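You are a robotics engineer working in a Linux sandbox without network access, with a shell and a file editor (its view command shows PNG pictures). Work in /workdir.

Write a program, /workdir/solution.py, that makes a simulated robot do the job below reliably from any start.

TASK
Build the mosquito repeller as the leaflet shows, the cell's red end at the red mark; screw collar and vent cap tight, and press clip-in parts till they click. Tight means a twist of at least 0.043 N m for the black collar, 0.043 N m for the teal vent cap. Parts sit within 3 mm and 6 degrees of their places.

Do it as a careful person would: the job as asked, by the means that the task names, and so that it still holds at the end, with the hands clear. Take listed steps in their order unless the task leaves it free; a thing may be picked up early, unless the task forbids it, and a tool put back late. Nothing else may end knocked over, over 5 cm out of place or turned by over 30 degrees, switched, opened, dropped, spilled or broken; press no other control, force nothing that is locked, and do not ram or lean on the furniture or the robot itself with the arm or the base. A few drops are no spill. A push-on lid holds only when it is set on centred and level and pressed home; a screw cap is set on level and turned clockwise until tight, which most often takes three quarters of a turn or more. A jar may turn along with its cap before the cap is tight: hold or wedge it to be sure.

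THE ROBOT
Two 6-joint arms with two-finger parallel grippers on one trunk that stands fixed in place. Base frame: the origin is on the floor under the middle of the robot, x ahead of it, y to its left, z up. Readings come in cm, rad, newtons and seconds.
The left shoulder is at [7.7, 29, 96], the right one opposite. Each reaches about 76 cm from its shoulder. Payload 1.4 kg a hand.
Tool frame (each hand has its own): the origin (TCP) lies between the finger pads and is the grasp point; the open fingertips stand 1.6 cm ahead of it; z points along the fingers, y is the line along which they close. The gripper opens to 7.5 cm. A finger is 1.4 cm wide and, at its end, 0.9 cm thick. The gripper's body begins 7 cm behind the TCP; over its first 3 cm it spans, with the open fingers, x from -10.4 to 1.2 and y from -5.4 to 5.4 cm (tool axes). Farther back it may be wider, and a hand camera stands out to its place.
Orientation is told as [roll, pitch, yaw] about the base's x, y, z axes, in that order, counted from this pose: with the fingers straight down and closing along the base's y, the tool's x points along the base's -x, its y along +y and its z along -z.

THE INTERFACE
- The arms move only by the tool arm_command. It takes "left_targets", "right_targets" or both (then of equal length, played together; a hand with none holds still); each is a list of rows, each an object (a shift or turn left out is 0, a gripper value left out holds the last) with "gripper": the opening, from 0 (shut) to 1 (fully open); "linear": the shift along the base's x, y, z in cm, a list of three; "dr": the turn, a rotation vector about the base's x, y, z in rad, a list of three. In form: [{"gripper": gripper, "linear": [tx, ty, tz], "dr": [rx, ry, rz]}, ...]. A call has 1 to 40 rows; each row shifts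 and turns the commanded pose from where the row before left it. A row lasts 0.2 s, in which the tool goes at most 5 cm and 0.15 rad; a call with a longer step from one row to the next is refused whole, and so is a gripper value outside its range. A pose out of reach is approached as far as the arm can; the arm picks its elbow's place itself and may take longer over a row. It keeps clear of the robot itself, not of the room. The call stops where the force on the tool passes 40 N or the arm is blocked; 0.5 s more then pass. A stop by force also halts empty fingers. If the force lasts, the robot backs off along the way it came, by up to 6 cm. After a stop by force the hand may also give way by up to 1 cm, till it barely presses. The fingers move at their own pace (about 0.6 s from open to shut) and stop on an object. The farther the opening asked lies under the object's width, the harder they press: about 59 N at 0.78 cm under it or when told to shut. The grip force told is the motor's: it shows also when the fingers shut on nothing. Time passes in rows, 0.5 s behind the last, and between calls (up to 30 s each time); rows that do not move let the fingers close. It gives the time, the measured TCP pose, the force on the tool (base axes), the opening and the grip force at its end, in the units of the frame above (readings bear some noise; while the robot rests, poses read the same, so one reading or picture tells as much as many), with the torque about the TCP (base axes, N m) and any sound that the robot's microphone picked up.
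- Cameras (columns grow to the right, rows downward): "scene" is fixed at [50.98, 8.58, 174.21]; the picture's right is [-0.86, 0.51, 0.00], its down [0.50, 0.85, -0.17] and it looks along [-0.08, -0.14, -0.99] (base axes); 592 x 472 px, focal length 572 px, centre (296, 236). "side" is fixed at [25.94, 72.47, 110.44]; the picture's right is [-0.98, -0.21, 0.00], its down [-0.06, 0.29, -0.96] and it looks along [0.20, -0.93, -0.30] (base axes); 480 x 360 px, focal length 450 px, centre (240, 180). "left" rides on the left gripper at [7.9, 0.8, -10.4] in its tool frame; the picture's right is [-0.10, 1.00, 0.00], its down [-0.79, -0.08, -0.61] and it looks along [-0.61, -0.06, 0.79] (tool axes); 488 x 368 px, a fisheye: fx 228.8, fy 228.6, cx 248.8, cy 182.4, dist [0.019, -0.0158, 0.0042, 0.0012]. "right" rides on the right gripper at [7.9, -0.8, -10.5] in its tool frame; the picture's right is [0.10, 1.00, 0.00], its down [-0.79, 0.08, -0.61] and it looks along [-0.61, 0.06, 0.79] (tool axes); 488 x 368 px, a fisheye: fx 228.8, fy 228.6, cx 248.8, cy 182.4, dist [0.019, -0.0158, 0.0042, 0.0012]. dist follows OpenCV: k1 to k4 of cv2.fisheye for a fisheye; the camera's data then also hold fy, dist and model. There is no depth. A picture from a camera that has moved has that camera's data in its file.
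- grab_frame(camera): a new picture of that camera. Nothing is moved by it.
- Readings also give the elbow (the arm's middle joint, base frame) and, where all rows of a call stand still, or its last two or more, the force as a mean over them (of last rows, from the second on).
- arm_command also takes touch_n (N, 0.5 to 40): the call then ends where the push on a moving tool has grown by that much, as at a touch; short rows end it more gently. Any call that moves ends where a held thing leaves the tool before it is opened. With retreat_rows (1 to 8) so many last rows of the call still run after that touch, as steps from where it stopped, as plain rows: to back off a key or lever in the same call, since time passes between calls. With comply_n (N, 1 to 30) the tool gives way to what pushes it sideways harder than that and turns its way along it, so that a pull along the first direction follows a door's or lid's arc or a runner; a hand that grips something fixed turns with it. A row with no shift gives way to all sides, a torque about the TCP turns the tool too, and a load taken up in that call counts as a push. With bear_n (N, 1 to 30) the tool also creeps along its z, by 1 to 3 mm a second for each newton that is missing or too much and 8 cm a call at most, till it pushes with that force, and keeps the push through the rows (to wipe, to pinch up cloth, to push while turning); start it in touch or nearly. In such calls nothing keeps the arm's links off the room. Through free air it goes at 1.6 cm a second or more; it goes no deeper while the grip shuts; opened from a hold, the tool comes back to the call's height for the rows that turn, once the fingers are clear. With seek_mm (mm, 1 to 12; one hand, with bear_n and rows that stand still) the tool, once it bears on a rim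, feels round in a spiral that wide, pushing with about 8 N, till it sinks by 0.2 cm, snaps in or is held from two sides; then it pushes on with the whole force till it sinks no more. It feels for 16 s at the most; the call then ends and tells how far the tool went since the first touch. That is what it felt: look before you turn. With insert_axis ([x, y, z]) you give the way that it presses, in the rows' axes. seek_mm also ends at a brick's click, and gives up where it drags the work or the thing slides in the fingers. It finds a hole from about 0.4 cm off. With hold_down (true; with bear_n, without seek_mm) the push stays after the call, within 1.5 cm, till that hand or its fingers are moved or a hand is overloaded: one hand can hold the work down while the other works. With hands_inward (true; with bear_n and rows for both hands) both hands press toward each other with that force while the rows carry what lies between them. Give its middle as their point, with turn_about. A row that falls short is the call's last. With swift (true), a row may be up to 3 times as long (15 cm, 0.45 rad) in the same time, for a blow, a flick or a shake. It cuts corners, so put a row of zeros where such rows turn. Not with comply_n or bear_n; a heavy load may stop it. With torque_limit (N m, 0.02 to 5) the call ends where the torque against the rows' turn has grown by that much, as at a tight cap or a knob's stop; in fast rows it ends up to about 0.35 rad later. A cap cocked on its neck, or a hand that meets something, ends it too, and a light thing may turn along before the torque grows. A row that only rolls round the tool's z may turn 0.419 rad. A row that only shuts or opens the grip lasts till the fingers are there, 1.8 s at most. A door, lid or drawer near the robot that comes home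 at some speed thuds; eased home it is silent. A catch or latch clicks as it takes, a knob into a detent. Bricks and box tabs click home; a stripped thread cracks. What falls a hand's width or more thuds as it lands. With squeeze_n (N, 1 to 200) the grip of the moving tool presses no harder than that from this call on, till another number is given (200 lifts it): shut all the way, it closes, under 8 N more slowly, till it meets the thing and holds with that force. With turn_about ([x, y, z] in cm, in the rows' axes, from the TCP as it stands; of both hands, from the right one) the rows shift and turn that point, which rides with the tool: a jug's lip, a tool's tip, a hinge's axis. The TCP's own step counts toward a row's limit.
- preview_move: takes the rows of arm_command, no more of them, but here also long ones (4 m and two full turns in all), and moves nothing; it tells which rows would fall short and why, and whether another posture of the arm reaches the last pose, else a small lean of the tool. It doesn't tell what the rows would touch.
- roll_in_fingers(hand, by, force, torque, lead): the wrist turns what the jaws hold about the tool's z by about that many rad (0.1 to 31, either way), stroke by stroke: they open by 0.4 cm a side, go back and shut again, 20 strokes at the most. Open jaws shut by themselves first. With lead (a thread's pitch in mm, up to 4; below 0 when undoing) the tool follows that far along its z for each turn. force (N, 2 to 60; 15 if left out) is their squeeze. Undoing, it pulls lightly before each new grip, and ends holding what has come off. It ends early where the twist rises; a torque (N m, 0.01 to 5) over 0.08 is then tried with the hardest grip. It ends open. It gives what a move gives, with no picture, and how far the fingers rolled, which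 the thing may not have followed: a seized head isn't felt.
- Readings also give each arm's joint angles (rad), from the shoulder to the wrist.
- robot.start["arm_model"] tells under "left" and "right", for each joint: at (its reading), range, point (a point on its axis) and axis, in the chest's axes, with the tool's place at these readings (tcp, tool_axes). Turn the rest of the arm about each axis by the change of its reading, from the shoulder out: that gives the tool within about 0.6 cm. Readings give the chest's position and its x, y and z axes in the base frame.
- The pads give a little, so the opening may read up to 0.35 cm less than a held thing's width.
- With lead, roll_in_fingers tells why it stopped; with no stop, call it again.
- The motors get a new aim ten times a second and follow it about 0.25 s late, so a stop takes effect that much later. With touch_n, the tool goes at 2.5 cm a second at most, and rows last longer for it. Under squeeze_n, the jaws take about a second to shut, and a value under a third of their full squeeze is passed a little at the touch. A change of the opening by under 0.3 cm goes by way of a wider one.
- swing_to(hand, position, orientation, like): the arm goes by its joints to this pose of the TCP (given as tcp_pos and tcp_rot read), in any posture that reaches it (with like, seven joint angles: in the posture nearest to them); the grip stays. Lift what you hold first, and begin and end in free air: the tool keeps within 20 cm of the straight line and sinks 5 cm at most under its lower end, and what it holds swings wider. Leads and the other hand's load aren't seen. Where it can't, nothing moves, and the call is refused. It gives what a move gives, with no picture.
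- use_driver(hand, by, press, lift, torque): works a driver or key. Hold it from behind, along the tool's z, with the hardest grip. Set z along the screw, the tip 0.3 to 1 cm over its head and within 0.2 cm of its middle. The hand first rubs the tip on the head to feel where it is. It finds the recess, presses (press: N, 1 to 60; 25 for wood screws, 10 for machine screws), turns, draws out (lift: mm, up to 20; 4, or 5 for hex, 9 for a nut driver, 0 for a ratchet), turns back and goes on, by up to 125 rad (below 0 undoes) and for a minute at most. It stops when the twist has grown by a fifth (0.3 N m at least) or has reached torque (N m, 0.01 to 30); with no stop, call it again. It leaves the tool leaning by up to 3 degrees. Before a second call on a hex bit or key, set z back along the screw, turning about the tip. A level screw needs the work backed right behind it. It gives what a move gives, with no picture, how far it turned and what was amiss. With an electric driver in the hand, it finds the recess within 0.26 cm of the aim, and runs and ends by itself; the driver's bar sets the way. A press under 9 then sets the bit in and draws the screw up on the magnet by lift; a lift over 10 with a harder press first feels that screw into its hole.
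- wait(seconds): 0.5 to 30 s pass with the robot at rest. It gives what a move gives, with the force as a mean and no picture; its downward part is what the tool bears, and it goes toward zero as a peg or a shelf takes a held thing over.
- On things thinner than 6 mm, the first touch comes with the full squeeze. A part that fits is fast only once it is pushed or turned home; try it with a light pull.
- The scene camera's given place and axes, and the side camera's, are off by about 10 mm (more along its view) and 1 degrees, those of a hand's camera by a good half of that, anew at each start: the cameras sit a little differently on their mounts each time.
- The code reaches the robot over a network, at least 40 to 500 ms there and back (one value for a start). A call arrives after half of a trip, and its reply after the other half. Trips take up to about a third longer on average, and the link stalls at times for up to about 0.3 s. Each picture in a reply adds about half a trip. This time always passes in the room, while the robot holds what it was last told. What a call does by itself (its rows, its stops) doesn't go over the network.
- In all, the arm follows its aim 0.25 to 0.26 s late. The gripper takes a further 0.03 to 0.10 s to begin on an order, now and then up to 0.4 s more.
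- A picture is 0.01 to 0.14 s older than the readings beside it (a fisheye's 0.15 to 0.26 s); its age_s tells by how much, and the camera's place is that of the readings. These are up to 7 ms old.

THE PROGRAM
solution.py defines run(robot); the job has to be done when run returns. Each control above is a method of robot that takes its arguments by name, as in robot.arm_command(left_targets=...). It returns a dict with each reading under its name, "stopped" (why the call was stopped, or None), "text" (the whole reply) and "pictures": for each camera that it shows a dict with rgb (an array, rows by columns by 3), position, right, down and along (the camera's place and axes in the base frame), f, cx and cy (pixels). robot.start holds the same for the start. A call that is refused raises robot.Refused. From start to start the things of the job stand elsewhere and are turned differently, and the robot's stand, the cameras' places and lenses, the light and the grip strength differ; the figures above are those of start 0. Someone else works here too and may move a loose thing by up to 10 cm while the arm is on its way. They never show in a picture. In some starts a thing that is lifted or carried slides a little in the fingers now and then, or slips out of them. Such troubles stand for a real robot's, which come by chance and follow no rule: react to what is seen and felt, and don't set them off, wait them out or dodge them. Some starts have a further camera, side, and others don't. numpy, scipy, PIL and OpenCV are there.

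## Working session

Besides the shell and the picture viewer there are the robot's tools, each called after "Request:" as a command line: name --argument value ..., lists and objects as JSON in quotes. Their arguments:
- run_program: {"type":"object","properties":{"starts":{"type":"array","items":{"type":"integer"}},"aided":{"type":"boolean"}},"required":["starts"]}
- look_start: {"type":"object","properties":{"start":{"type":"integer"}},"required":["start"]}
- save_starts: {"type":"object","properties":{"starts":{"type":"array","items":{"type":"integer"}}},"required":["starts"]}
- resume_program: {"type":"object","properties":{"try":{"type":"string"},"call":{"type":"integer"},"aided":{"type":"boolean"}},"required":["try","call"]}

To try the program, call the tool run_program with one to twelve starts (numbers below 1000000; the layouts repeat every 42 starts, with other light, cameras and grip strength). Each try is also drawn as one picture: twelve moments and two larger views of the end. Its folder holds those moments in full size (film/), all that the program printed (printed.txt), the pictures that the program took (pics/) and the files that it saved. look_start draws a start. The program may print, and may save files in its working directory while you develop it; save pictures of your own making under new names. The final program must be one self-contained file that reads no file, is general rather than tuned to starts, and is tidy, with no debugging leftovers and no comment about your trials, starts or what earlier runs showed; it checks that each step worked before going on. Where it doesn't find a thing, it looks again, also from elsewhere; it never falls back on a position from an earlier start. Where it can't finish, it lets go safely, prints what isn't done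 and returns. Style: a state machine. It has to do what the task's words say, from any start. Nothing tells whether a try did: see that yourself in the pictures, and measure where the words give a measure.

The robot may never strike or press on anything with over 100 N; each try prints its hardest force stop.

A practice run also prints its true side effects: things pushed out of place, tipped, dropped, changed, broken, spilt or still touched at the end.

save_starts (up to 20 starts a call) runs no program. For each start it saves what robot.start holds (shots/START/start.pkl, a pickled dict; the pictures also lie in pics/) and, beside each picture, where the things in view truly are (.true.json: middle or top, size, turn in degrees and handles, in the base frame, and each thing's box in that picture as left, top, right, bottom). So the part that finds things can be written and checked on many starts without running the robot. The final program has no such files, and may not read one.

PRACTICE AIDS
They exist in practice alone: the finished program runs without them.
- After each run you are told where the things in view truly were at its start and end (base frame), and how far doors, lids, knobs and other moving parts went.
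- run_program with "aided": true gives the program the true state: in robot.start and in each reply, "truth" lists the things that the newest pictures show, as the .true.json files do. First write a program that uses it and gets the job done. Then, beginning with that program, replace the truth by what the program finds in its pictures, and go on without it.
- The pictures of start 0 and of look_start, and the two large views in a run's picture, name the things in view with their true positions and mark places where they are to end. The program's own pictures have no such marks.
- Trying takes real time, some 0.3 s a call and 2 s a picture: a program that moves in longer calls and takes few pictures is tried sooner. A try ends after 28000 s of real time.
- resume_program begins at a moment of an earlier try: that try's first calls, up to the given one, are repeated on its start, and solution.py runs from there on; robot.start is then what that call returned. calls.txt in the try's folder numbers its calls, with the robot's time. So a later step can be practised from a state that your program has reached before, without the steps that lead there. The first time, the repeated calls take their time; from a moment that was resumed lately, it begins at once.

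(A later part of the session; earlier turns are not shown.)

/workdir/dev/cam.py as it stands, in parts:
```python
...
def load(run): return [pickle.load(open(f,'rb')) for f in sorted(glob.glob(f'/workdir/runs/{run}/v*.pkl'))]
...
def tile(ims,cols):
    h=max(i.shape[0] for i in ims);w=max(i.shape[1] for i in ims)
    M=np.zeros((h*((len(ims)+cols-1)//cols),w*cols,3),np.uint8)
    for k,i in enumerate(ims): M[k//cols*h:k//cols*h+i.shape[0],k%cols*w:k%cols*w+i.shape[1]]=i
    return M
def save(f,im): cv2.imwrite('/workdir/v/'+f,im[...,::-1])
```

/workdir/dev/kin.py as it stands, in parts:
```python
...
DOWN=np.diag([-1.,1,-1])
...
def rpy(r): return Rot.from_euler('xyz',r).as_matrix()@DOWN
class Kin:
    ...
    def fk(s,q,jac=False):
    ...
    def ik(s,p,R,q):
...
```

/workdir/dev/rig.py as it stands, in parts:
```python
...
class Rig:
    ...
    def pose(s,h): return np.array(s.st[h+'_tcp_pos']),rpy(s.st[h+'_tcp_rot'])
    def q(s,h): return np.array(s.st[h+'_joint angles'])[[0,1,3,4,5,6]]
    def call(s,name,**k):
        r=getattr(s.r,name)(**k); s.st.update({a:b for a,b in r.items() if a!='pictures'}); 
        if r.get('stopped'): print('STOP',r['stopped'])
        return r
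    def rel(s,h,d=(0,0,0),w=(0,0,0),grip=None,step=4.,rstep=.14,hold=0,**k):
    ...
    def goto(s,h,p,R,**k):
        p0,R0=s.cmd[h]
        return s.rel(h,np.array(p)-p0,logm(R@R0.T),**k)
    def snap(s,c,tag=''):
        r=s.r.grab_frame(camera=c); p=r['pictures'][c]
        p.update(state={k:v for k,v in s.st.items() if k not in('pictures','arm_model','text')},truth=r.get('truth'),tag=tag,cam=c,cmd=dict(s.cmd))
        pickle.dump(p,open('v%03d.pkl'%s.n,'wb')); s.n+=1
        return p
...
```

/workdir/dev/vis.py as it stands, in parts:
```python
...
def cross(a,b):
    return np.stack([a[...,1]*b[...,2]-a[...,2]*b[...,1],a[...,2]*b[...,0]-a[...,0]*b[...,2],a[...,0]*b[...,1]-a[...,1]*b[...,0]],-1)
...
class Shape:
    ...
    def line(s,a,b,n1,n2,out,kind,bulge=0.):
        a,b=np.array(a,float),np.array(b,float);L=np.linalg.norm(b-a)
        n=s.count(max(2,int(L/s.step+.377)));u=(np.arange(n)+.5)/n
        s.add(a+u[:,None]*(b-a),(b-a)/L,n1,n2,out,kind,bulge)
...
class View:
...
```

```bash
cd /workdir/dev; cat > t2.py <<'E'
from loc import *
from kin import *
import sys,pickle
np.set_printoptions(precision=2,suppress=True,linewidth=190)
for run in sys.argv[1:]:
  W=load(run);C=pickle.load(open(f'/workdir/runs/{run}/cams2.pkl','rb'));st=pickle.load(open(f'/workdir/runs/{run}/start.pkl','rb'))
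  for h,rg in(('left',range(22)),('right',range(22,44))):
    K=Kin(st['arm_model'][h],np.array([0,0,96.]));rows=[];qp=K.at
    for k in rg:
        p=W[k];v=View(p);T,H,sc=C[k];q=np.array(p['state'][h+'_joint angles'])[K.idx]
        tp,Rt,J,P=K.fk(q,True);A=J[3:].T/20;c=v.told[:3,3]
        Jq=np.vstack([np.cross(A,c-P).T,A.T]);R=v.told[:3,:3]
        Jm=np.block([[R,np.zeros((3,3))],[np.zeros((3,3)),R]])
        m=[(P[2],.8),((P[2]+P[3])/2,1.),(P[3],.6),(P[5],.9),((P[5]+tp)/2,.6)]
        tau=np.array([sum(w*np.cross(x-P[j],[0,0,-9.8])@A[j]/100 for x,w in m[[0,0,1,3,3,4][j]:]) for j in range(6)])
        cq,_=K.ik(p['cmd'][h][0],p['cmd'][h][1],q)
        rows.append((gap(T,v.told),H,sc,Jq,Jm,tau,np.sign(cq-q),q,tp,np.sign(q-qp),cq-q,np.array(p['state'][h+'_tcp_pos'])-tp));qp=q
    def fit(name,feat,pri):
        use=[r for r in rows if r[2]>250]
        for it in range(2):
          F=[feat(r) for r in use];Ws=[np.linalg.inv(np.linalg.inv(r[1]/10)+np.diag([.03]*3+[.001]*3)**2) for r in use]
          x=np.linalg.solve(sum(f.T@w@f for f,w in zip(F,Ws))+np.diag(1/np.array(pri)**2),sum(f.T@w@r[0] for f,w,r in zip(F,Ws,use)))
          e=np.array([r[0]-f@x for f,r in zip(F,use)]);et=np.array([d[:3]+np.cross(d[3:],r[4][:3,2]*13) for d,r in zip(e,use)])
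          if it==0: use=[r for r,d in zip(use,e) if np.linalg.norm(d[:3])<3*np.median(np.linalg.norm(e[:,:3],axis=1))]
        print(' ',name,len(use),'mm',10*e[:,:3].std(0),'tcp mm',10*et.std(0),'deg',np.degrees(e[:,3:].std(0)),'\n     mount',x[:3],np.degrees(x[3:6]),'rest',np.degrees(x[6:]))
    print(run,h,'fk err',np.abs([r[11] for r in rows]).max(0),'cmd-q deg',np.degrees(np.std([r[10] for r in rows],0)),np.degrees(np.mean([r[10] for r in rows],0)))
    pm=[.4]*3+[.01]*3
    fit('mount',lambda r:r[4],pm)
    fit('+off',lambda r:np.c_[r[4],r[3]],pm+[.03]*6)
    fit('+grav',lambda r:np.c_[r[4],r[3],(r[3]*r[5])[:,1:5]],pm+[.03]*6+[.01]*4)
    fit('+lash',lambda r:np.c_[r[4],r[3],(r[3]*r[5])[:,1:5],r[3]*r[9]],pm+[.03]*6+[.01]*4+[.01]*6)
    fit('+lash2',lambda r:np.c_[r[4],r[3],(r[3]*r[5])[:,1:5],r[3]*r[6]],pm+[.03]*6+[.01]*4+[.01]*6)
    fit('+sincos',lambda r:np.c_[r[4],r[3],(r[3]*r[5])[:,1:5],r[3]*np.sin(r[7]),r[3]*np.cos(r[7])],pm+[.03]*6+[.01]*4+[.01]*12)
E
python3 t2.py 006_start7 006_start49
```

```text
006_start7 left fk err [0.06 0.05 0.07] cmd-q deg [0.3  1.2  0.96 0.81 0.55 0.63] [ 0.04  0.05 -0.01 -0.15  0.13 -0.05]
  mount 22 mm [0.92 1.47 1.14] tcp mm [1.03 1.15 1.03] deg [0.31 0.24 0.41] 
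     mount [ 0.02 -0.34  0.78] [-0.96  0.65 -0.65] rest []
  +off 22 mm [1.08 0.88 1.07] tcp mm [0.85 0.79 1.  ] deg [0.23 0.18 0.34] 
     mount [0.16 0.08 0.36] [-0.41  0.06  0.05] rest [ 0.03 -0.26  1.68 -2.2   0.06  0.93]
  +grav 22 mm [0.96 0.73 0.88] tcp mm [0.75 0.73 0.79] deg [0.18 0.18 0.33] 
     mount [ 0.2  -0.15  0.77] [-0.11 -0.01 -0.09] rest [ 0.07 -2.07  1.18 -2.    0.16  0.9   0.08  0.1   0.44  1.35]
  +lash 22 mm [0.67 0.73 0.8 ] tcp mm [0.47 0.59 0.77] deg [0.13 0.16 0.17] 
     mount [ 0.2  -0.15  0.71] [-0.28  0.05 -0.02] rest [ 0.07 -1.86  1.41 -1.89  0.11  0.88  0.08  0.04  0.37  0.61 -0.1  -0.08 -0.05 -0.07 -0.12 -0.27]
  +lash2 22 mm [0.84 0.63 0.83] tcp mm [0.73 0.55 0.79] deg [0.14 0.15 0.17] 
     mount [ 0.19 -0.18  0.75] [-0.19  0.05 -0.07] rest [ 0.1  -1.94  1.05 -1.89  0.14  0.87  0.08  0.1   0.39  0.93 -0.08 -0.03 -0.02 -0.07 -0.11 -0.27]
  +sincos 22 mm [0.81 0.74 0.78] tcp mm [0.68 0.72 0.78] deg [0.17 0.15 0.26] 
     mount [ 0.21 -0.15  0.73] [-0.29 -0.06 -0.13] rest [ 0.06 -1.95  1.55 -2.23 -0.27  1.01  0.11  0.05 -0.1  -0.06 -0.14 -0.72 -0.16 -0.26  0.52 -0.41  0.15  0.06  0.46  1.17  1.34 -0.12]
006_start7 right fk err [0.06 0.04 0.07] cmd-q deg [0.37 1.11 1.07 0.91 0.62 0.63] [-0.13  0.14 -0.25 -0.13 -0.11 -0.18]
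  mount 20 mm [1.9  2.04 1.66] tcp mm [2.13 2.88 1.8 ] deg [0.89 0.31 0.35] 
     mount [-0.2   0.4   0.47] [ 1.56  0.58 -0.03] rest []
  +off 20 mm [1.02 2.29 1.75] tcp mm [1.23 2.53 1.79] deg [0.29 0.22 0.32] 
     mount [0.1  0.71 0.34] [0.45 0.05 0.05] rest [-0.58  1.4  -0.92  1.32 -0.28 -0.91]
  +grav 20 mm [1.04 2.33 1.2 ] tcp mm [0.93 2.54 1.01] deg [0.28 0.28 0.32] 
     mount [0.11 0.69 0.24] [ 0.44 -0.02  0.05] rest [-0.56  2.66 -0.62  1.22 -0.32 -0.92 -0.09 -0.09  0.35  0.5 ]
  +lash 20 mm [0.99 1.63 1.14] tcp mm [0.81 1.67 0.9 ] deg [0.24 0.25 0.21] 
     mount [0.08 0.61 0.34] [ 0.36  0.15 -0.1 ] rest [-0.52  2.23 -3.13  1.66 -0.26 -0.77 -0.05  0.25  0.12  0.01 -0.23  0.05  0.17 -0.06 -0.18 -0.26]
  +lash2 20 mm [1.16 1.65 1.21] tcp mm [0.88 1.74 0.94] deg [0.27 0.26 0.23] 
     mount [0.07 0.64 0.31] [ 0.43  0.07 -0.01] rest [-0.53  2.37 -2.45  1.51 -0.27 -0.86 -0.07  0.16  0.09  0.51 -0.22 -0.04 -0.   -0.17 -0.07 -0.23]
  +sincos 20 mm [0.8  1.51 1.12] tcp mm [0.85 1.56 0.93] deg [0.24 0.23 0.34] 
     mount [0.11 0.56 0.36] [0.37 0.03 0.07] rest [-0.    1.19 -1.95  2.77 -0.35 -1.32  0.07 -0.04  0.53  0.54 -0.99 -0.45  0.46 -0.34  0.09 -0.27 -0.21 -0.09 -1.04 -1.28  0.47  0.51]
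006_start49 left fk err [0.06 0.05 0.08] cmd-q deg [0.28 1.14 0.9  0.75 0.59 0.6 ] [ 0.05  0.03 -0.02 -0.17  0.21 -0.08]
  mount 22 mm [1.39 1.6  1.37] tcp mm [1.19 1.29 1.28] deg [0.32 0.28 0.46] 
     mount [ 0.02 -0.27  0.1 ] [-0.47  0.62 -0.57] rest []
  +off 22 mm [1.32 0.95 1.14] tcp mm [1.05 0.88 1.03] deg [0.24 0.22 0.4 ] 
     mount [-0.03  0.2  -0.28] [ 0.1   0.17 -0.01] rest [-0.22 -0.33  1.82 -2.26 -0.01  0.51]
  +grav 22 mm [1.21 0.78 0.86] tcp mm [0.92 0.82 0.8 ] deg [0.21 0.23 0.38] 
     mount [ 0.02 -0.04  0.14] [ 0.42  0.07 -0.1 ] rest [-0.17 -2.25  1.46 -2.07  0.08  0.54  0.09  0.09  0.43  1.43]
  +lash 22 mm [1.06 0.75 0.78] tcp mm [0.86 0.62 0.76] deg [0.14 0.17 0.24] 
     mount [ 0.01 -0.06  0.12] [ 0.2   0.21 -0.06] rest [-0.18 -2.09  1.47 -1.82 -0.01  0.42  0.09  0.05  0.31  0.53 -0.09 -0.09 -0.06 -0.13 -0.16 -0.29]
  +lash2 22 mm [1.04 0.61 0.82] tcp mm [0.82 0.55 0.76] deg [0.16 0.17 0.2 ] 
     mount [ 0.02 -0.05  0.14] [ 0.29  0.2  -0.07] rest [-0.16 -2.14  1.21 -1.89  0.01  0.46  0.09  0.11  0.24  0.85 -0.1  -0.04 -0.03 -0.13 -0.15 -0.29]
  +sincos 22 mm [1.02 0.8  0.75] tcp mm [0.83 0.82 0.74] deg [0.19 0.18 0.31] 
     mount [ 0.04 -0.07  0.1 ] [ 0.2  -0.02 -0.12] rest [-0.2  -1.78  0.95 -2.61 -0.27  0.52  0.07  0.07 -0.01 -0.13  0.01 -0.35  0.42  0.05  0.46 -0.5   0.1   0.04  0.52  1.35  1.4   0.07]
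006_start49 right fk err [0.06 0.04 0.07] cmd-q deg [0.34 1.08 0.88 0.74 0.61 0.65] [-0.1   0.14 -0.27 -0.1  -0.04 -0.17]
  mount 19 mm [1.49 1.81 1.5 ] tcp mm [1.77 2.68 1.61] deg [0.88 0.29 0.37] 
     mount [-0.02 -0.09 -1.12] [ 0.9   0.22 -0.72] rest []
  +off 19 mm [1.02 1.98 1.69] tcp mm [1.18 2.27 1.68] deg [0.27 0.24 0.36] 
     mount [ 0.36  0.15 -1.28] [-0.18 -0.53  0.08] rest [-0.38  1.41 -1.05  1.42 -0.14 -1.48]
  +grav 19 mm [1.03 2.03 1.25] tcp mm [0.92 2.27 1.05] deg [0.24 0.3  0.36] 
     mount [ 0.32  0.1  -1.32] [-0.12 -0.46 -0.08] rest [-0.37  2.4  -0.03  1.28 -0.22 -1.3  -0.08 -0.19  0.47  0.9 ]
  +lash 19 mm [0.95 1.35 1.12] tcp mm [0.79 1.49 0.82] deg [0.21 0.26 0.19] 
     mount [ 0.3   0.07 -1.23] [-0.13 -0.31 -0.18] rest [-0.37  1.84 -2.74  1.58 -0.2  -1.22 -0.04  0.21  0.14  0.47 -0.23  0.01  0.14 -0.11 -0.18 -0.25]
  +lash2 19 mm [1.04 1.59 1.16] tcp mm [0.79 1.83 0.91] deg [0.25 0.26 0.22] 
     mount [ 0.31  0.05 -1.22] [-0.08 -0.4  -0.1 ] rest [-0.36  1.92 -2.04  1.54 -0.22 -1.31 -0.05  0.11  0.15  1.46 -0.17 -0.01  0.04 -0.19 -0.01 -0.22]
  +sincos 19 mm [0.77 1.18 1.19] tcp mm [0.72 1.18 1.01] deg [0.22 0.24 0.35] 
     mount [ 0.26 -0.12 -1.05] [-0.15 -0.19 -0.22] rest [ 1.16  0.85 -3.23  3.19  0.01 -1.26  0.04  0.08 -0.29  1.12 -1.36  0.06  0.97 -1.15 -0.15 -0.23 -1.18 -0.07 -0.98 -0.02  0.31  0.32]
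```

```bash
cd /workdir; cat > solution.py <<'E'
import sys; sys.path.insert(0,'/workdir/dev')
from rig import *
np.set_printoptions(precision=2,suppress=True,linewidth=190)
def run(robot):
    g=Rig(robot);h='left';K=g.K[h]
    g.goto(h,(40,33,84),DOWN)
    q0,_=K.ik(*g.cmd[h],g.q(h))
    def qm(): return K.ik(*g.pose(h),g.q(h))[0]
    def show(tag,qc): print(tag,'q',(qm()-q0)*1000,'c-q',(qc-qm())*1000,'F',g.st[h+'_ft_force'],g.st['clock'])
    show('0',q0)
    for i in range(2): g.call('wait',seconds=1);show('w',q0)
    for a in list(range(5,41,5))+[42,44,45,46]+list(range(40,-41,-8))+[-42,-44]:
        qc=q0+a/1000;g.goto(h,*K.fk(qc));show(a,qc)
    g.call('wait',seconds=2);show('w',qc)
    g.goto(h,(40,33,84),DOWN,grip=0)
    show('b',q0)
    def sh(t,r): print(t,g.pose(h)[0],g.st[h+'_tcp_rot'],g.st[h+'_ft_force'],g.st[h+'_gripper_width'],g.st['clock'],[l for l in r['text'].split('\n') if not l.startswith(('left_','right_','chest','clock','left joints'))])
    g.snap(h)
    sh('touch',g.rel(h,(0,0,-10),step=.5,touch_n=4));g.snap(h)
    sh('zero',g.rel(h,(0,0,0)))
    for i in range(4): sh('dn',g.rel(h,(0,0,-.3)))
    for i in range(8): sh('up',g.rel(h,(0,0,.4)))
    sh('bear',g.rel(h,(0,0,0),hold=10,bear_n=8))
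    sh('zero',g.rel(h,(0,0,0)))
    sh('seek',g.rel(h,(0,0,0),hold=3,bear_n=12,seek_mm=3))
    sh('zero',g.rel(h,(0,0,0)))
    sh('up',g.rel(h,(0,0,3)))
    sh('zero',g.rel(h,(0,0,0)))
    for w in (1,.6,.3,.15): 
        sh('grip',g.rel(h,grip=w));g.snap(h)
E

```

```text
(no output)
```

Request:
run_program --starts '[4,6]'

```text
start 4: the program ran to its end; ended at 83 s after 60 calls; force stops 0; side effects: none; picture: runs/007_start4/film.png
truly, at the start (base frame, cm): weighted heater foot middle [50.0, 11.3, 76.6], turned -90.0 degrees; green heater cell middle [54.8, -28.5, 77.1], turned -90.0 degrees; amber refill middle [43.3, -8.1, 79.1], turned 118.0 degrees; beige wick middle [56.0, -22.0, 79.4], turned -90.0 degrees; teal cell cover middle [48.8, -39.4, 75.9], turned -1.0 degrees; white wick holder middle [57.7, 6.4, 75.7], turned -56.0 degrees; black collar middle [44.9, -21.6, 77.5], turned -11.0 degrees; white heater shell middle [55.2, -8.8, 80.1], turned -101.0 degrees; brown heating ring middle [57.4, -0.5, 76.1], turned -170.0 degrees; teal vent cap middle [47.0, -1.4, 77.0], turned 7.0 degrees; orange button cap middle [41.3, -15.7, 76.6], turned -90.0 degrees; green lamp lens middle [36.7, -19.1, 75.8], turned -133.0 degrees; grey parts pad middle [48.8, -17.5, 75.7], turned -90.0 degrees; mosquito repeller leaflet middle [71.5, -8.0, 88.3], turned -90.0 degrees
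truly, at the end (base frame, cm): weighted heater foot middle [50.0, 11.3, 76.6], turned -90.0 degrees; green heater cell middle [54.8, -28.5, 77.1], turned -90.0 degrees; amber refill middle [43.3, -8.1, 79.1], turned 118.0 degrees; beige wick middle [56.0, -22.0, 79.4], turned -90.0 degrees; teal cell cover middle [48.8, -39.4, 75.9], turned -1.0 degrees; white wick holder middle [57.7, 6.4, 75.7], turned -56.0 degrees; black collar middle [44.9, -21.6, 77.5], turned -11.0 degrees; white heater shell middle [55.2, -8.8, 80.1], turned -101.0 degrees; brown heating ring middle [57.4, -0.5, 76.1], turned -170.0 degrees; teal vent cap middle [47.0, -1.4, 77.0], turned 7.0 degrees; orange button cap middle [41.3, -15.7, 76.6], turned -90.0 degrees; green lamp lens middle [36.7, -19.1, 75.8], turned -133.0 degrees; grey parts pad middle [48.8, -17.5, 75.7], turned -90.0 degrees; mosquito repeller leaflet middle [71.5, -8.0, 88.3], turned -90.0 degrees
-37.96 -17.09 -34.81 -28.77 -33.54 -37.61] c-q [ -6.04 -26.91  -9.19 -15.23 -10.46  -6.39] F [0.4, -0.8, -3.1] 32.9
b q [ -5.05 -13.56  -7.66  -7.83 -11.72 -14.02] c-q [ 5.05 13.56  7.66  7.83 11.72 14.02] F [-0.3, 0.0, 0.6] 34.4
STOP stopped in row 19 (left hand): the force on the tool changed by as much as was asked; the commanded pose now lies on the row's line, as far along as the tool got
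touch [40.53 33.13 76.59] [-0.012, -0.014, -0.009] [0.0, -0.5, 2.2] 0.0 39.4 ["stopped in row 19 (left hand): the force on the tool changed by as much as was asked; the commanded pose now lies on the row's line, as far along as the tool got"]
zero [40.53 33.12 76.6 ] [-0.012, -0.012, -0.009] [-1.5, -1.4, 0.7] 0.0 40.8 []
dn [40.54 33.14 76.59] [-0.012, -0.014, -0.009] [0.2, -0.2, 0.9] 0.0 41.7 []
dn [40.54 33.14 76.57] [-0.012, -0.014, -0.007] [-1.4, 0.0, 2.2] 0.0 42.7 []
dn [40.54 33.15 76.55] [-0.012, -0.014, -0.007] [-0.7, -0.6, 4.1] 0.0 43.7 []
dn [40.54 33.15 76.53] [-0.012, -0.014, -0.007] [-1.8, 0.2, 5.3] 0.0 44.7 []
up [40.55 33.15 76.54] [-0.01, -0.014, -0.007] [-1.3, -1.2, 5.6] 0.0 45.6 []
up [40.54 33.15 76.57] [-0.01, -0.014, -0.007] [-0.4, 0.8, 2.6] 0.0 46.6 []
up [40.54 33.16 76.6 ] [-0.012, -0.013, -0.007] [-0.4, -0.4, 1.1] 0.0 47.5 []
up [40.51 33.15 76.63] [-0.012, -0.013, -0.007] [1.0, 0.7, -0.1] 0.0 48.5 []
up [40.33 33.12 76.69] [-0.012, -0.005, -0.007] [0.9, 0.0, -2.7] 0.0 49.5 []
up [40.1  33.1  76.75] [-0.012, 0.003, -0.009] [2.4, -0.3, -2.3] 0.0 50.4 []
up [39.96 33.06 77.1 ] [-0.014, 0.011, -0.009] [-0.2, 0.6, -3.2] 0.0 51.3 []
up [39.8  33.07 77.41] [-0.014, 0.014, -0.007] [-1.0, -0.6, -3.2] 0.0 52.3 []
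bear [40.84 33.15 76.5 ] [-0.01, -0.024, -0.009] [-2.4, -0.1, 6.8] 0.0 55.3 []
zero [40.84 33.16 76.5 ] [-0.01, -0.024, -0.009] [-2.1, -0.2, 8.2] 0.0 56.2 []
seek [40.82 33.32 76.5 ] [-0.007, -0.026, -0.007] [4.3, -1.0, 10.5] 0.0 73.2 ['the left tool went since the first touch: [0.0, 0.0, 0.0]']
zero [40.82 33.32 76.51] [-0.009, -0.026, -0.009] [3.4, -0.4, 10.7] 0.0 74.2 []
up [40.51 33.37 76.72] [-0.011, -0.014, -0.005] [4.6, -1.0, -3.1] 0.0 75.1 []
zero [40.11 33.45 76.83] [-0.012, 0.002, -0.003] [3.9, -0.6, -2.2] 0.0 76.1 []
grip [40.17 33.49 77.  ] [-0.013, -0.006, -0.005] [4.0, 0.4, -1.6] 7.47 77.5 []
grip [40.16 33.5  77.01] [-0.013, -0.004, -0.005] [3.7, 0.2, -2.2] 4.48 79.0 []
grip [40.15 33.51 77.01] [-0.013, -0.004, -0.005] [3.2, -0.1, -2.0] 2.3 80.6 []
grip [40.15 33.51 77.02] [-0.013, -0.004, -0.005] [3.4, 0.0, -1.9] 1.07 82.2 []

start 6: the program ran to its end; ended at 81 s after 60 calls; force stops 0; side effects: none; picture: runs/007_start6/film.png
truly, at the start (base frame, cm): weighted heater foot middle [42.1, 10.3, 76.6], turned -89.0 degrees; green heater cell middle [44.8, -28.5, 77.1], turned -90.0 degrees; amber refill middle [40.6, -15.5, 79.1], turned -20.0 degrees; beige wick middle [46.0, -22.0, 79.4], turned -90.0 degrees; teal cell cover middle [32.3, -38.2, 75.9], turned 80.0 degrees; white wick holder middle [41.3, -1.8, 75.7], turned -166.0 degrees; black collar middle [46.7, -34.4, 76.1], turned 7.0 degrees; white heater shell middle [30.0, -7.4, 80.1], turned 34.0 degrees; brown heating ring middle [30.7, 8.5, 76.1], turned -9.0 degrees; teal vent cap middle [47.6, -2.0, 77.2], turned 168.0 degrees; orange button cap middle [29.7, 0.9, 75.8], turned 150.0 degrees; green lamp lens middle [41.4, -38.4, 75.8], turned -65.0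 degrees; grey parts pad middle [38.8, -17.5, 75.7], turned -90.0 degrees; mosquito repeller leaflet middle [61.5, -8.0, 88.3], turned -90.0 degrees
truly, at the end (base frame, cm): weighted heater foot middle [42.1, 10.3, 76.6], turned -89.0 degrees; green heater cell middle [44.8, -28.5, 77.1], turned -90.0 degrees; amber refill middle [40.6, -15.5, 79.1], turned -20.0 degrees; beige wick middle [46.0, -22.0, 79.4], turned -90.0 degrees; teal cell cover middle [32.3, -38.2, 75.9], turned 80.0 degrees; white wick holder middle [41.3, -1.8, 75.7], turned -166.0 degrees; black collar middle [46.7, -34.4, 76.1], turned 7.0 degrees; white heater shell middle [30.0, -7.4, 80.1], turned 34.0 degrees; brown heating ring middle [30.7, 8.5, 76.1], turned -9.0 degrees; teal vent cap middle [47.6, -2.0, 77.2], turned 168.0 degrees; orange button cap middle [29.7, 0.9, 75.8], turned 150.0 degrees; green lamp lens middle [41.4, -38.4, 75.8], turned -65.0 degrees; grey parts pad middle [38.8, -17.5, 75.7], turned -90.0 degrees; mosquito repeller leaflet middle [61.5, -8.0, 88.3], turned -90.0 degrees
, -3.0] 29.4
w q [-36.51 -13.36 -32.56 -30.94 -31.98 -36.2 ] c-q [ -7.49 -30.64 -11.44 -13.06 -12.02  -7.8 ] F [-0.3, -0.5, -2.5] 32.1
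b q [-10.76 -11.11 -11.04 -14.97 -10.75 -21.69] c-q [10.76 11.11 11.04 14.97 10.75 21.69] F [1.0, 0.5, 1.7] 33.5
STOP stopped in row 19 (left hand): the force on the tool changed by as much as was asked; the commanded pose now lies on the row's line, as far along as the tool got
touch [40.59 33.17 76.54] [-0.008, -0.019, -0.003] [-0.9, -1.2, 2.3] 0.0 38.5 ["stopped in row 19 (left hand): the force on the tool changed by as much as was asked; the commanded pose now lies on the row's line, as far along as the tool got"]
zero [40.59 33.17 76.56] [-0.008, -0.019, -0.003] [0.1, -0.4, 1.1] 0.0 39.8 []
dn [40.59 33.18 76.55] [-0.008, -0.019, -0.003] [-0.3, 0.1, 1.7] 0.0 40.7 []
dn [40.6  33.15 76.53] [-0.008, -0.019, -0.003] [-1.8, 0.1, 2.7] 0.0 41.6 []
dn [40.6  33.17 76.51] [-0.008, -0.019, -0.003] [-1.3, 1.2, 3.1] 0.0 42.6 []
dn [40.6  33.19 76.49] [-0.008, -0.019, -0.003] [-2.2, 0.2, 6.0] 0.0 43.5 []
up [40.6  33.17 76.5 ] [-0.008, -0.019, -0.003] [-2.0, 0.3, 4.5] 0.0 44.4 []
up [40.6  33.15 76.52] [-0.008, -0.019, -0.003] [1.1, 1.2, 3.8] 0.0 45.3 []
up [40.6  33.17 76.55] [-0.008, -0.019, -0.003] [0.7, -0.3, 1.9] 0.0 46.3 []
up [40.58 33.18 76.57] [-0.008, -0.019, -0.003] [1.7, 0.6, 1.3] 0.0 47.2 []
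up [40.49 33.18 76.64] [-0.008, -0.016, -0.001] [2.6, 0.5, -1.7] 0.0 48.1 []
up [40.06 33.15 76.73] [-0.011, 0.002, -0.003] [1.4, 0.9, -2.5] 0.0 49.0 []
up [39.91 33.12 77.07] [-0.012, 0.007, -0.003] [-0.1, -0.1, -3.1] 0.0 50.0 []
up [39.84 33.13 77.42] [-0.012, 0.009, -0.003] [-0.4, 0.4, -1.9] 0.0 50.9 []
bear [40.84 33.21 76.47] [-0.009, -0.029, -0.003] [-2.0, -0.7, 8.0] 0.0 53.8 []
zero [40.84 33.21 76.47] [-0.009, -0.029, -0.003] [-1.3, 0.7, 8.2] 0.0 54.8 []
seek [40.84 33.38 76.47] [-0.007, -0.028, 0.0] [4.4, -0.8, 10.5] 0.0 71.7 ['the left tool went since the first touch: [0.0, 0.0, 0.0]']
zero [40.84 33.38 76.47] [-0.007, -0.028, -0.002] [4.4, -0.1, 11.2] 0.0 72.6 []
up [40.59 33.36 76.67] [-0.007, -0.021, 0.0] [5.0, -0.8, -2.6] 0.0 73.5 []
zero [40.4  33.33 76.87] [-0.009, -0.014, 0.0] [5.5, 0.3, -2.1] 0.0 74.5 []
grip [40.23 33.38 76.88] [-0.009, -0.01, 0.002] [6.1, 0.0, -2.5] 7.5 75.8 []
grip [40.22 33.4  76.88] [-0.009, -0.011, -0.002] [5.3, 0.4, -2.1] 4.53 77.2 []
grip [40.21 33.43 76.89] [-0.009, -0.011, -0.002] [5.7, -1.2, -3.2] 2.29 78.7 []
grip [40.2  33.43 76.9 ] [-0.009, -0.011, 0.0] [6.0, 0.0, -2.0] 1.1 80.1 []
```

```bash
cd /workdir; cat runs/007_start4/printed.txt | cut -c1-420; head -32 runs/007_start6/printed.txt | awk 'NR%3==1'
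```

```text
0 q [  8.55 -18.83  25.    24.37  11.34  34.57] c-q [ -8.55  18.83 -25.   -24.37 -11.34 -34.57] F [-6.2, -0.1, -1.4] 2.1
w q [  3.27 -16.04  15.62  13.62  11.95   8.27] c-q [ -3.27  16.04 -15.62 -13.62 -11.95  -8.27] F [-5.1, -1.1, -0.6] 3.8
w q [  3.05 -15.33  14.5   14.02  11.95   8.05] c-q [ -3.05  15.33 -14.5  -14.02 -11.95  -8.05] F [-5.0, -0.6, -0.5] 5.6
5 q [  3.81 -15.74  15.15  13.8   11.94   8.81] c-q [  1.19  20.74 -10.15  -8.8   -6.94  -3.81] F [-4.3, 0.1, -0.3] 6.6
10 q [ 7.56 -8.26 14.83 15.55 13.54  9.57] c-q [ 2.44 18.26 -4.83 -5.55 -3.54  0.43] F [-3.5, 0.2, 1.1] 7.6
15 q [ 8.37 -2.51 15.12 16.51 14.   10.39] c-q [ 6.63 17.51 -0.12 -1.51  1.    4.61] F [-3.0, -0.4, 0.5] 8.5
20 q [14.64 -1.7  17.13 14.73 14.   12.66] c-q [ 5.36 21.7   2.87  5.27  6.    7.34] F [-1.5, 0.9, 1.7] 9.5
25 q [17.07  5.63 15.84 17.7  14.49 15.11] c-q [ 7.93 19.37  9.16  7.3  10.51  9.89] F [-1.1, 1.3, 1.9] 10.4
30 q [23.36 15.63 16.44 20.83 20.18 18.44] c-q [ 6.64 14.37 13.56  9.17  9.82 11.56] F [-0.2, 0.2, 2.1] 11.4
35 q [26.26 19.9  18.68 27.24 22.76 21.37] c-q [ 8.74 15.1  16.32  7.76 12.24 13.63] F [-1.2, 1.3, 1.6] 12.4
40 q [33.28 21.7  25.24 28.83 27.64 30.41] c-q [ 6.72 18.3  14.76 11.17 12.36  9.59] F [-0.4, 0.7, 2.2] 13.4
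42 q [33.46 23.65 30.76 31.33 29.92 32.61] c-q [ 8.54 18.35 11.24 10.67 12.08  9.39] F [0.6, 1.1, 1.6] 14.3
44 q [37.54 23.76 35.31 31.43 36.04 33.7 ] c-q [ 6.46 20.24  8.69 12.57  7.96 10.3 ] F [1.0, 1.1, 1.5] 15.4
45 q [36.94 26.36 35.38 32.82 35.18 34.12] c-q [ 8.06 18.64  9.62 12.18  9.82 10.88] F [-0.1, 1.3, 1.5] 16.4
46 q [40.05 27.97 37.43 34.16 36.29 35.24] c-q [ 5.95 18.03  8.57 11.84  9.71 10.76] F [-0.2, 0.5, 1.5] 17.3
40 q [39.89 28.6  36.52 36.45 35.39 35.08] c-q [ 0.11 11.4   3.48  3.55  4.61  4.92] F [-3.3, 0.1, 1.0] 18.3
32 q [35.27 29.18 34.65 37.74 34.56 33.48] c-q [-3.27  2.82 -2.65 -5.74 -2.56 -1.48] F [-3.8, -0.6, 0.2] 19.3
24 q [30.53 26.55 36.81 34.29 32.46 32.73] c-q [ -6.53  -2.55 -12.81 -10.29  -8.46  -8.73] F [-3.1, -0.7, -0.9] 20.3
16 q [21.4  27.38 28.73 31.69 25.55 26.58] c-q [ -5.4  -11.38 -12.73 -15.69  -9.55 -10.58] F [-1.8, -1.1, -1.2] 21.3
8 q [15.8  26.98 20.5  23.44 21.08 20.93] c-q [ -7.8  -18.98 -12.5  -15.44 -13.08 -12.93] F [-0.6, -0.9, -3.0] 22.3
0 q [ 5.01 26.52  8.42 18.43 10.81  7.11] c-q [ -5.01 -26.52  -8.42 -18.43 -10.81  -7.11] F [-0.7, -1.0, -2.3] 23.3
-8 q [ 0.71 22.96  2.08  9.52  7.44  7.75] c-q [ -8.71 -30.96 -10.08 -17.52 -15.44 -15.75] F [0.3, -0.6, -2.6] 24.2
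-16 q [-7.08 14.77 -8.79  2.99  0.74 -5.08] c-q [ -8.92 -30.77  -7.21 -18.99 -16.74 -10.92] F [0.3, -1.7, -2.8] 25.2
-24 q [-16.42   2.2  -10.96  -7.53  -8.54 -14.41] c-q [ -7.58 -26.2  -13.04 -16.47 -15.46  -9.59] F [-0.7, -1.4, -2.7] 26.2
-32 q [-25.11  -7.21 -14.86 -16.4  -17.77 -18.04] c-q [ -6.89 -24.79 -17.14 -15.6  -14.23 -13.96] F [0.1, -0.3, -2.4] 27.1
-40 q [-32.53 -14.67 -24.97 -22.95 -25.86 -29.33] c-q [ -7.47 -25.33 -15.03 -17.05 -14.14 -10.67] F [-0.2, -0.4, -3.0] 28.1
-42 q [-34.63 -15.06 -34.94 -22.24 -29.14 -32.36] c-q [ -7.37 -26.94  -7.06 -19.76 -12.86  -9.64] F [-0.1, -0.5, -2.3] 29.2
-44 q [-37.37 -16.3  -34.14 -28.34 -33.11 -35.05] c-q [ -6.63 -27.7   -9.86 -15.66 -10.89  -8.95] F [0.8, -0.8, -3.0] 30.1
w q [-37.96 -17.09 -34.81 -28.77 -33.54 -37.61] c-q [ -6.04 -26.91  -9.19 -15.23 -10.46  -6.39] F [0.4, -0.8, -3.1] 32.9
b q [ -5.05 -13.56  -7.66  -7.83 -11.72 -14.02] c-q [ 5.05 13.56  7.66  7.83 11.72 14.02] F [-0.3, 0.0, 0.6] 34.4
STOP stopped in row 19 (left hand): the force on the tool changed by as much as was asked; the commanded pose now lies on the row's line, as far along as the tool got
touch [40.53 33.13 76.59] [-0.012, -0.014, -0.009] [0.0, -0.5, 2.2] 0.0 39.4 ["stopped in row 19 (left hand): the force on the tool changed by as much as was asked; the commanded pose now lies on the row's line, as far along as the tool got"]
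zero [40.53 33.12 76.6 ] [-0.012, -0.012, -0.009] [-1.5, -1.4, 0.7] 0.0 40.8 []
dn [40.54 33.14 76.59] [-0.012, -0.014, -0.009] [0.2, -0.2, 0.9] 0.0 41.7 []
dn [40.54 33.14 76.57] [-0.012, -0.014, -0.007] [-1.4, 0.0, 2.2] 0.0 42.7 []
dn [40.54 33.15 76.55] [-0.012, -0.014, -0.007] [-0.7, -0.6, 4.1] 0.0 43.7 []
dn [40.54 33.15 76.53] [-0.012, -0.014, -0.007] [-1.8, 0.2, 5.3] 0.0 44.7 []
up [40.55 33.15 76.54] [-0.01, -0.014, -0.007] [-1.3, -1.2, 5.6] 0.0 45.6 []
up [40.54 33.15 76.57] [-0.01, -0.014, -0.007] [-0.4, 0.8, 2.6] 0.0 46.6 []
up [40.54 33.16 76.6 ] [-0.012, -0.013, -0.007] [-0.4, -0.4, 1.1] 0.0 47.5 []
up [40.51 33.15 76.63] [-0.012, -0.013, -0.007] [1.0, 0.7, -0.1] 0.0 48.5 []
up [40.33 33.12 76.69] [-0.012, -0.005, -0.007] [0.9, 0.0, -2.7] 0.0 49.5 []
up [40.1  33.1  76.75] [-0.012, 0.003, -0.009] [2.4, -0.3, -2.3] 0.0 50.4 []
up [39.96 33.06 77.1 ] [-0.014, 0.011, -0.009] [-0.2, 0.6, -3.2] 0.0 51.3 []
up [39.8  33.07 77.41] [-0.014, 0.014, -0.007] [-1.0, -0.6, -3.2] 0.0 52.3 []
bear [40.84 33.15 76.5 ] [-0.01, -0.024, -0.009] [-2.4, -0.1, 6.8] 0.0 55.3 []
zero [40.84 33.16 76.5 ] [-0.01, -0.024, -0.009] [-2.1, -0.2, 8.2] 0.0 56.2 []
seek [40.82 33.32 76.5 ] [-0.007, -0.026, -0.007] [4.3, -1.0, 10.5] 0.0 73.2 ['the left tool went since the first touch: [0.0, 0.0, 0.0]']
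zero [40.82 33.32 76.51] [-0.009, -0.026, -0.009] [3.4, -0.4, 10.7] 0.0 74.2 []
up [40.51 33.37 76.72] [-0.011, -0.014, -0.005] [4.6, -1.0, -3.1] 0.0 75.1 []
zero [40.11 33.45 76.83] [-0.012, 0.002, -0.003] [3.9, -0.6, -2.2] 0.0 76.1 []
grip [40.17 33.49 77.  ] [-0.013, -0.006, -0.005] [4.0, 0.4, -1.6] 7.47 77.5 []
grip [40.16 33.5  77.01] [-0.013, -0.004, -0.005] [3.7, 0.2, -2.2] 4.48 79.0 []
grip [40.15 33.51 77.01] [-0.013, -0.004, -0.005] [3.2, -0.1, -2.0] 2.3 80.6 []
grip [40.15 33.51 77.02] [-0.013, -0.004, -0.005] [3.4, 0.0, -1.9] 1.07 82.2 []
0 q [-12.07  -9.68  20.12  10.21   6.29  15.94] c-q [ 12.07   9.68 -20.12 -10.21  -6.29 -15.94] F [-5.3, -0.3, 0.2] 2.5
5 q [-11.14  -7.02  18.4    0.02   7.94  -2.14] c-q [ 16.14  12.02 -13.4    4.98  -2.94   7.14] F [-4.5, 0.1, 0.4] 6.8
20 q [ 8.09  1.31 17.99  5.13  8.78  6.11] c-q [11.91 18.69  2.01 14.87 11.22 13.89] F [-2.3, 1.0, 1.5] 9.7
35 q [25.42 14.53 24.07 21.14 24.35 22.51] c-q [ 9.58 20.47 10.93 13.86 10.65 12.49] F [-0.6, 0.8, 2.1] 12.4
44 q [34.29 29.82 33.73 30.99 34.34 32.47] c-q [ 9.71 14.18 10.27 13.01  9.66 11.53] F [0.4, -0.1, 1.3] 15.3
40 q [37.84 30.18 35.63 33.69 37.31 35.02] c-q [2.16 9.82 4.37 6.31 2.69 4.98] F [-1.2, 0.3, 0.6] 18.1
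16 q [19.69 30.12 28.33 29.21 27.7  24.88] c-q [ -3.69 -14.12 -12.33 -13.21 -11.7   -8.88] F [-3.0, -1.4, -1.4] 20.9
-8 q [-6.71 18.51  9.75  6.63  2.85 -3.66] c-q [ -1.29 -26.51 -17.75 -14.63 -10.85  -4.34] F [-0.2, -0.1, -1.9] 23.8
-32 q [-24.5   -3.8  -16.37 -18.28 -17.83 -19.44] c-q [ -7.5  -28.2  -15.63 -13.72 -14.17 -12.56] F [-0.4, 0.2, -2.1] 26.6
-44 q [-34.1  -14.6  -27.72 -27.77 -30.02 -33.85] c-q [ -9.9  -29.4  -16.28 -16.23 -13.98 -10.15] F [0.0, -0.9, -3.0] 29.4
STOP stopped in row 19 (left hand): the force on the tool changed by as much as was asked; the commanded pose now lies on the row's line, as far along as the tool got
```

```bash
cd /workdir; stat -c '%y %n' runs/006_*/start.pkl runs/006_*/film.png runs/007*/start.pkl runs/007*/film.png; cd dev; cat > t3.py <<'E'
from loc import *
from kin import *
np.set_printoptions(precision=2,suppress=True,linewidth=190)
for run in('006_start7','006_start49'):
  W=load(run);st=pickle.load(open(f'/workdir/runs/{run}/start.pkl','rb'))
  for h,rg in(('left',range(22)),('right',range(22,44))):
    K=Kin(st['arm_model'][h],np.array([0,0,96.]));D=[];T=[]
    for k in rg:
        p=W[k];s=p['state'];q=np.array(s[h+'_joint angles'])[K.idx];tp,Rt,J,P=K.fk(q,True)
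        cq,_=K.ik(*p['cmd'][h],q);F=np.array(s.get(h+'_mean force',s[h+'_ft_force']))
        D.append(cq-q);T.append(-(J[:3].T@F/100+J[3:].T/20@np.array(s[h+'_ft_torque'])))
    D=np.array(D);T=np.array(T);k=(D*T).sum(0)/(D*D).sum(0)
    print(h,'K',k,'res mrad',(T/k-D).std(0)*1000,'|d|',np.median(np.abs(D),0)*1000)
V=load('007_start4')
save('a.png',tile([cv2.resize(p['rgb'][90:330,110:390],None,fx=2.2,fy=2.2,interpolation=cv2.INTER_CUBIC) for p in V],3))
E
python3 t3.py
```

```text
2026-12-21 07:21:05.188930541 +0000 runs/006_start19/start.pkl
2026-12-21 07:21:08.648930660 +0000 runs/006_start49/start.pkl
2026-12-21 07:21:08.912930670 +0000 runs/006_start7/start.pkl
1970-01-01 00:00:00.000000000 +0000 runs/006_start19/film.png
1970-01-01 00:00:00.000000000 +0000 runs/006_start49/film.png
1970-01-01 00:00:00.000000000 +0000 runs/006_start7/film.png
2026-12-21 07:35:32.232960423 +0000 runs/007_start4/start.pkl
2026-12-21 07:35:32.592960436 +0000 runs/007_start6/start.pkl
1970-01-01 00:00:00.000000000 +0000 runs/007_start4/film.png
1970-01-01 00:00:00.000000000 +0000 runs/007_start6/film.png
left K [  7.52 -36.25 105.76 -41.93   3.89   7.82] res mrad [37.82  6.56  9.89 32.66 18.99 19.37] |d| [ 4.25 19.74 14.04 13.86 10.34 10.14]
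right K [ 29.56 -36.07  94.01 -45.84   4.87   5.86] res mrad [ 9.52  6.31 10.58 24.08 21.6  31.15] |d| [ 4.53 17.69 17.26 14.06 10.82 11.4 ]
left K [ 19.33 -35.76 113.39 -41.92   3.69   7.58] res mrad [13.87  8.67  8.58 32.11 18.32 20.75] |d| [ 3.42 20.18 13.81 12.34 10.19 10.31]
right K [ 34.9  -35.01 118.47 -63.95   3.22   5.46] res mrad [ 7.72  7.98  6.61 16.23 34.93 32.9 ] |d| [ 4.3  17.38 17.14 10.98 10.11 10.34]
```

View /workdir/v/a.png

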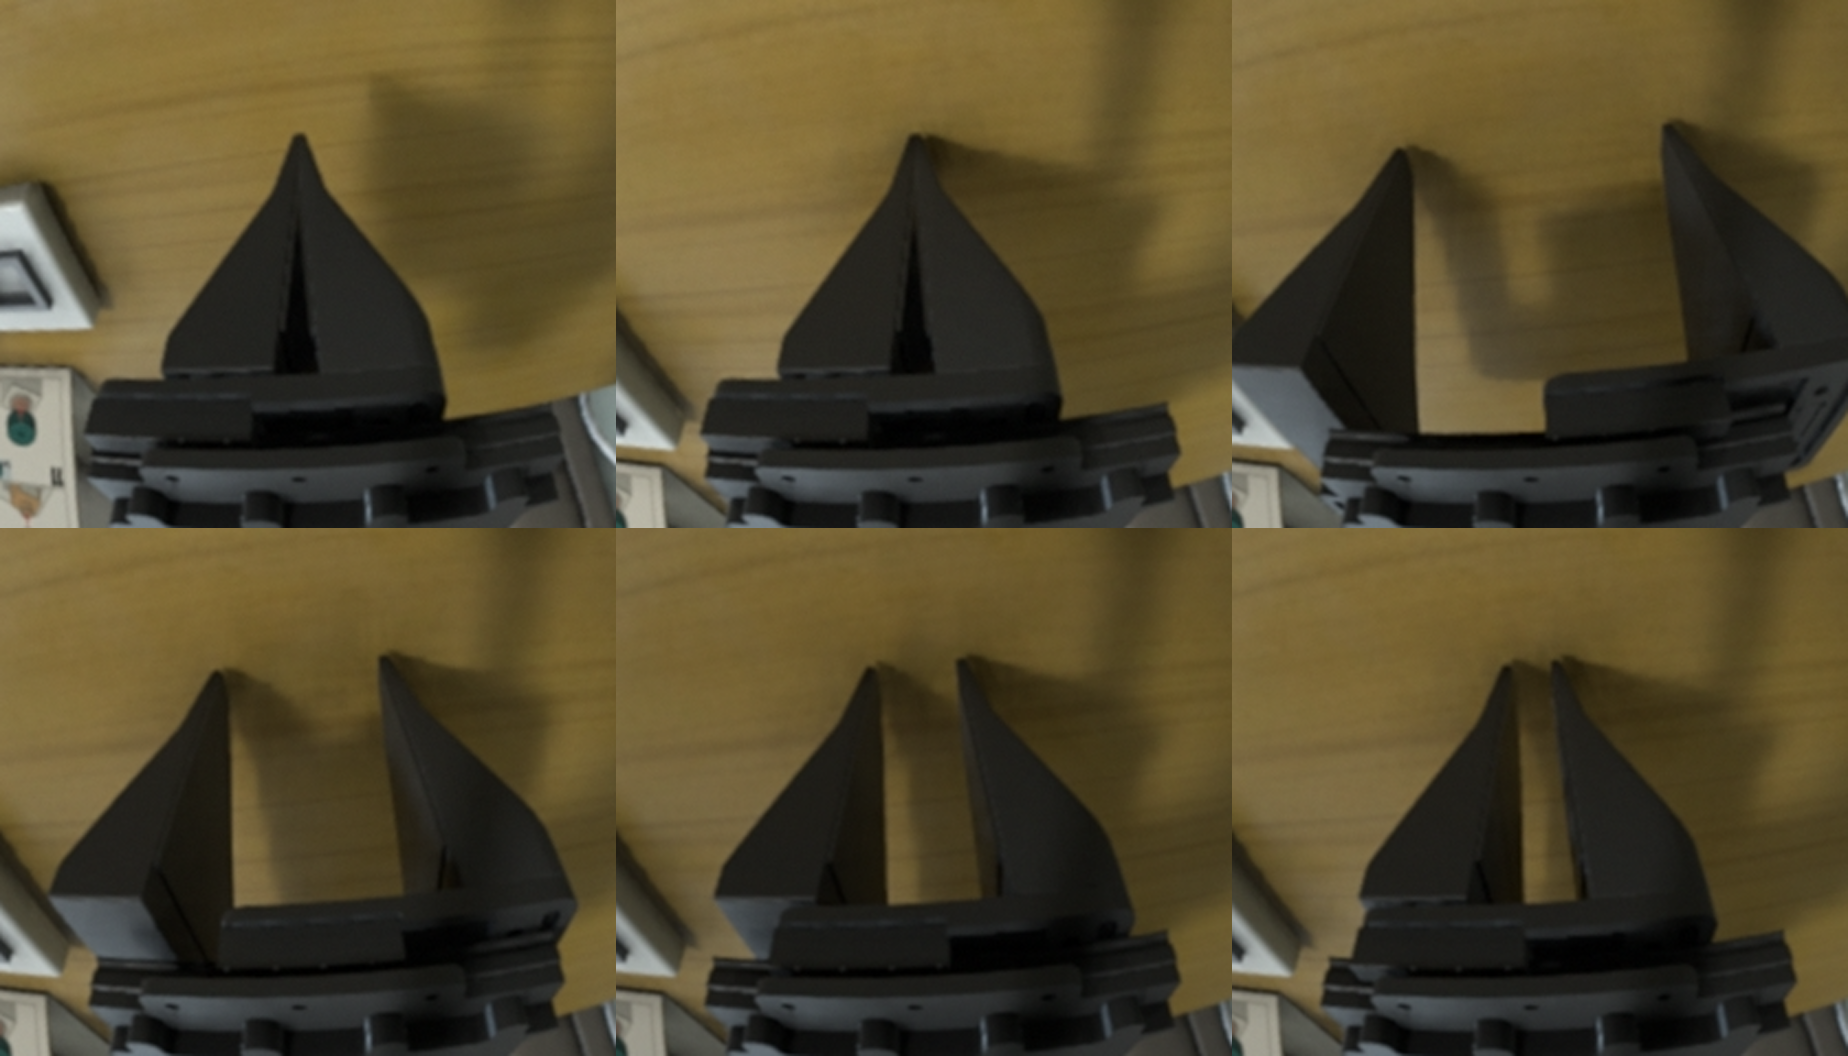

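```bash
cd /workdir/dev; cat > t3.py <<'E'
from loc import *
from kin import *
from scipy.optimize import least_squares
np.set_printoptions(precision=2,suppress=True,linewidth=190)
rows=[]
for run in('006_start7','006_start49'):
  W=load(run);st=pickle.load(open(f'/workdir/runs/{run}/start.pkl','rb'))
  for h,rg in(('left',range(22)),('right',range(22,44))):
    K=Kin(st['arm_model'][h],np.array([0,0,96.]))
    for k in rg:
        p=W[k];s=p['state'];q=np.array(s[h+'_joint angles'])[K.idx];tp,Rt,J,P=K.fk(q,True)
        cq,_=K.ik(*p['cmd'][h],q);q,_=K.ik(np.array(s[h+'_tcp_pos']),rpy(s[h+'_tcp_rot']),q)
        rows.append((np.vstack([J[:3]/100,J[3:]/20]),cq-q,np.r_[s[h+'_mean force'],s[h+'_ft_torque']]))
def res(x,mode):
    o=[]
    for J,d,w in rows:
        tau=-x[:6]*d
        if mode==0: f=np.linalg.solve(J.T,tau)
        else:
            S=np.diag([1,1,1]+[x[7]]*3);A=J.T@S;f=S@np.linalg.solve(A.T@A+x[6]**2*np.eye(6),A.T@tau)
        o.append((f-w)/[.4,.4,.4,.03,.03,.03])
    return np.ravel(o)
for mode in(0,1):
    r=least_squares(res,[80,80,80,10,10,10,.02,.3],args=(mode,),loss='soft_l1');print(r.x,r.fun.reshape(-1,6).std(0)*[.4,.4,.4,.03,.03,.03],np.std([r[2] for r in rows],0))
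W=load('006_start7');W2=load('006_start49')
ims=[]
for S in (W[:22],W[22:44]):
    A=np.array([p['rgb'] for p in S]).astype(np.float32);m=np.percentile(A,60,axis=0)
    im=cv2.resize((255*(m/255)**.6).astype(np.uint8)[130:340,70:430],None,fx=4,fy=4,interpolation=cv2.INTER_CUBIC)
    for x in range(80,430,20): cv2.line(im,((x-70)*4+2,0),((x-70)*4+2,8),(255,255,0));cv2.putText(im,str(x),((x-70)*4-10,22),0,.4,(255,255,0))
    for y in range(140,340,20): cv2.putText(im,'-'+str(y),(0,(y-130)*4+6),0,.4,(255,255,0))
    ims.append(im)
save('a.png',tile(ims,1))
E
python3 t3.py
```

```text
[ 0.35  2.67 -0.81  2.2   4.09  2.73  0.02  0.3 ] [5.42 3.07 1.14 0.03 0.04 0.03] [5.58 3.15 1.15 0.06 0.07 0.05]
[ 44.18  18.58 202.73  12.42  54.98  50.17   0.12   0.03] [2.74 2.04 0.87 0.04 0.06 0.03] [5.58 3.15 1.15 0.06 0.07 0.05]
```

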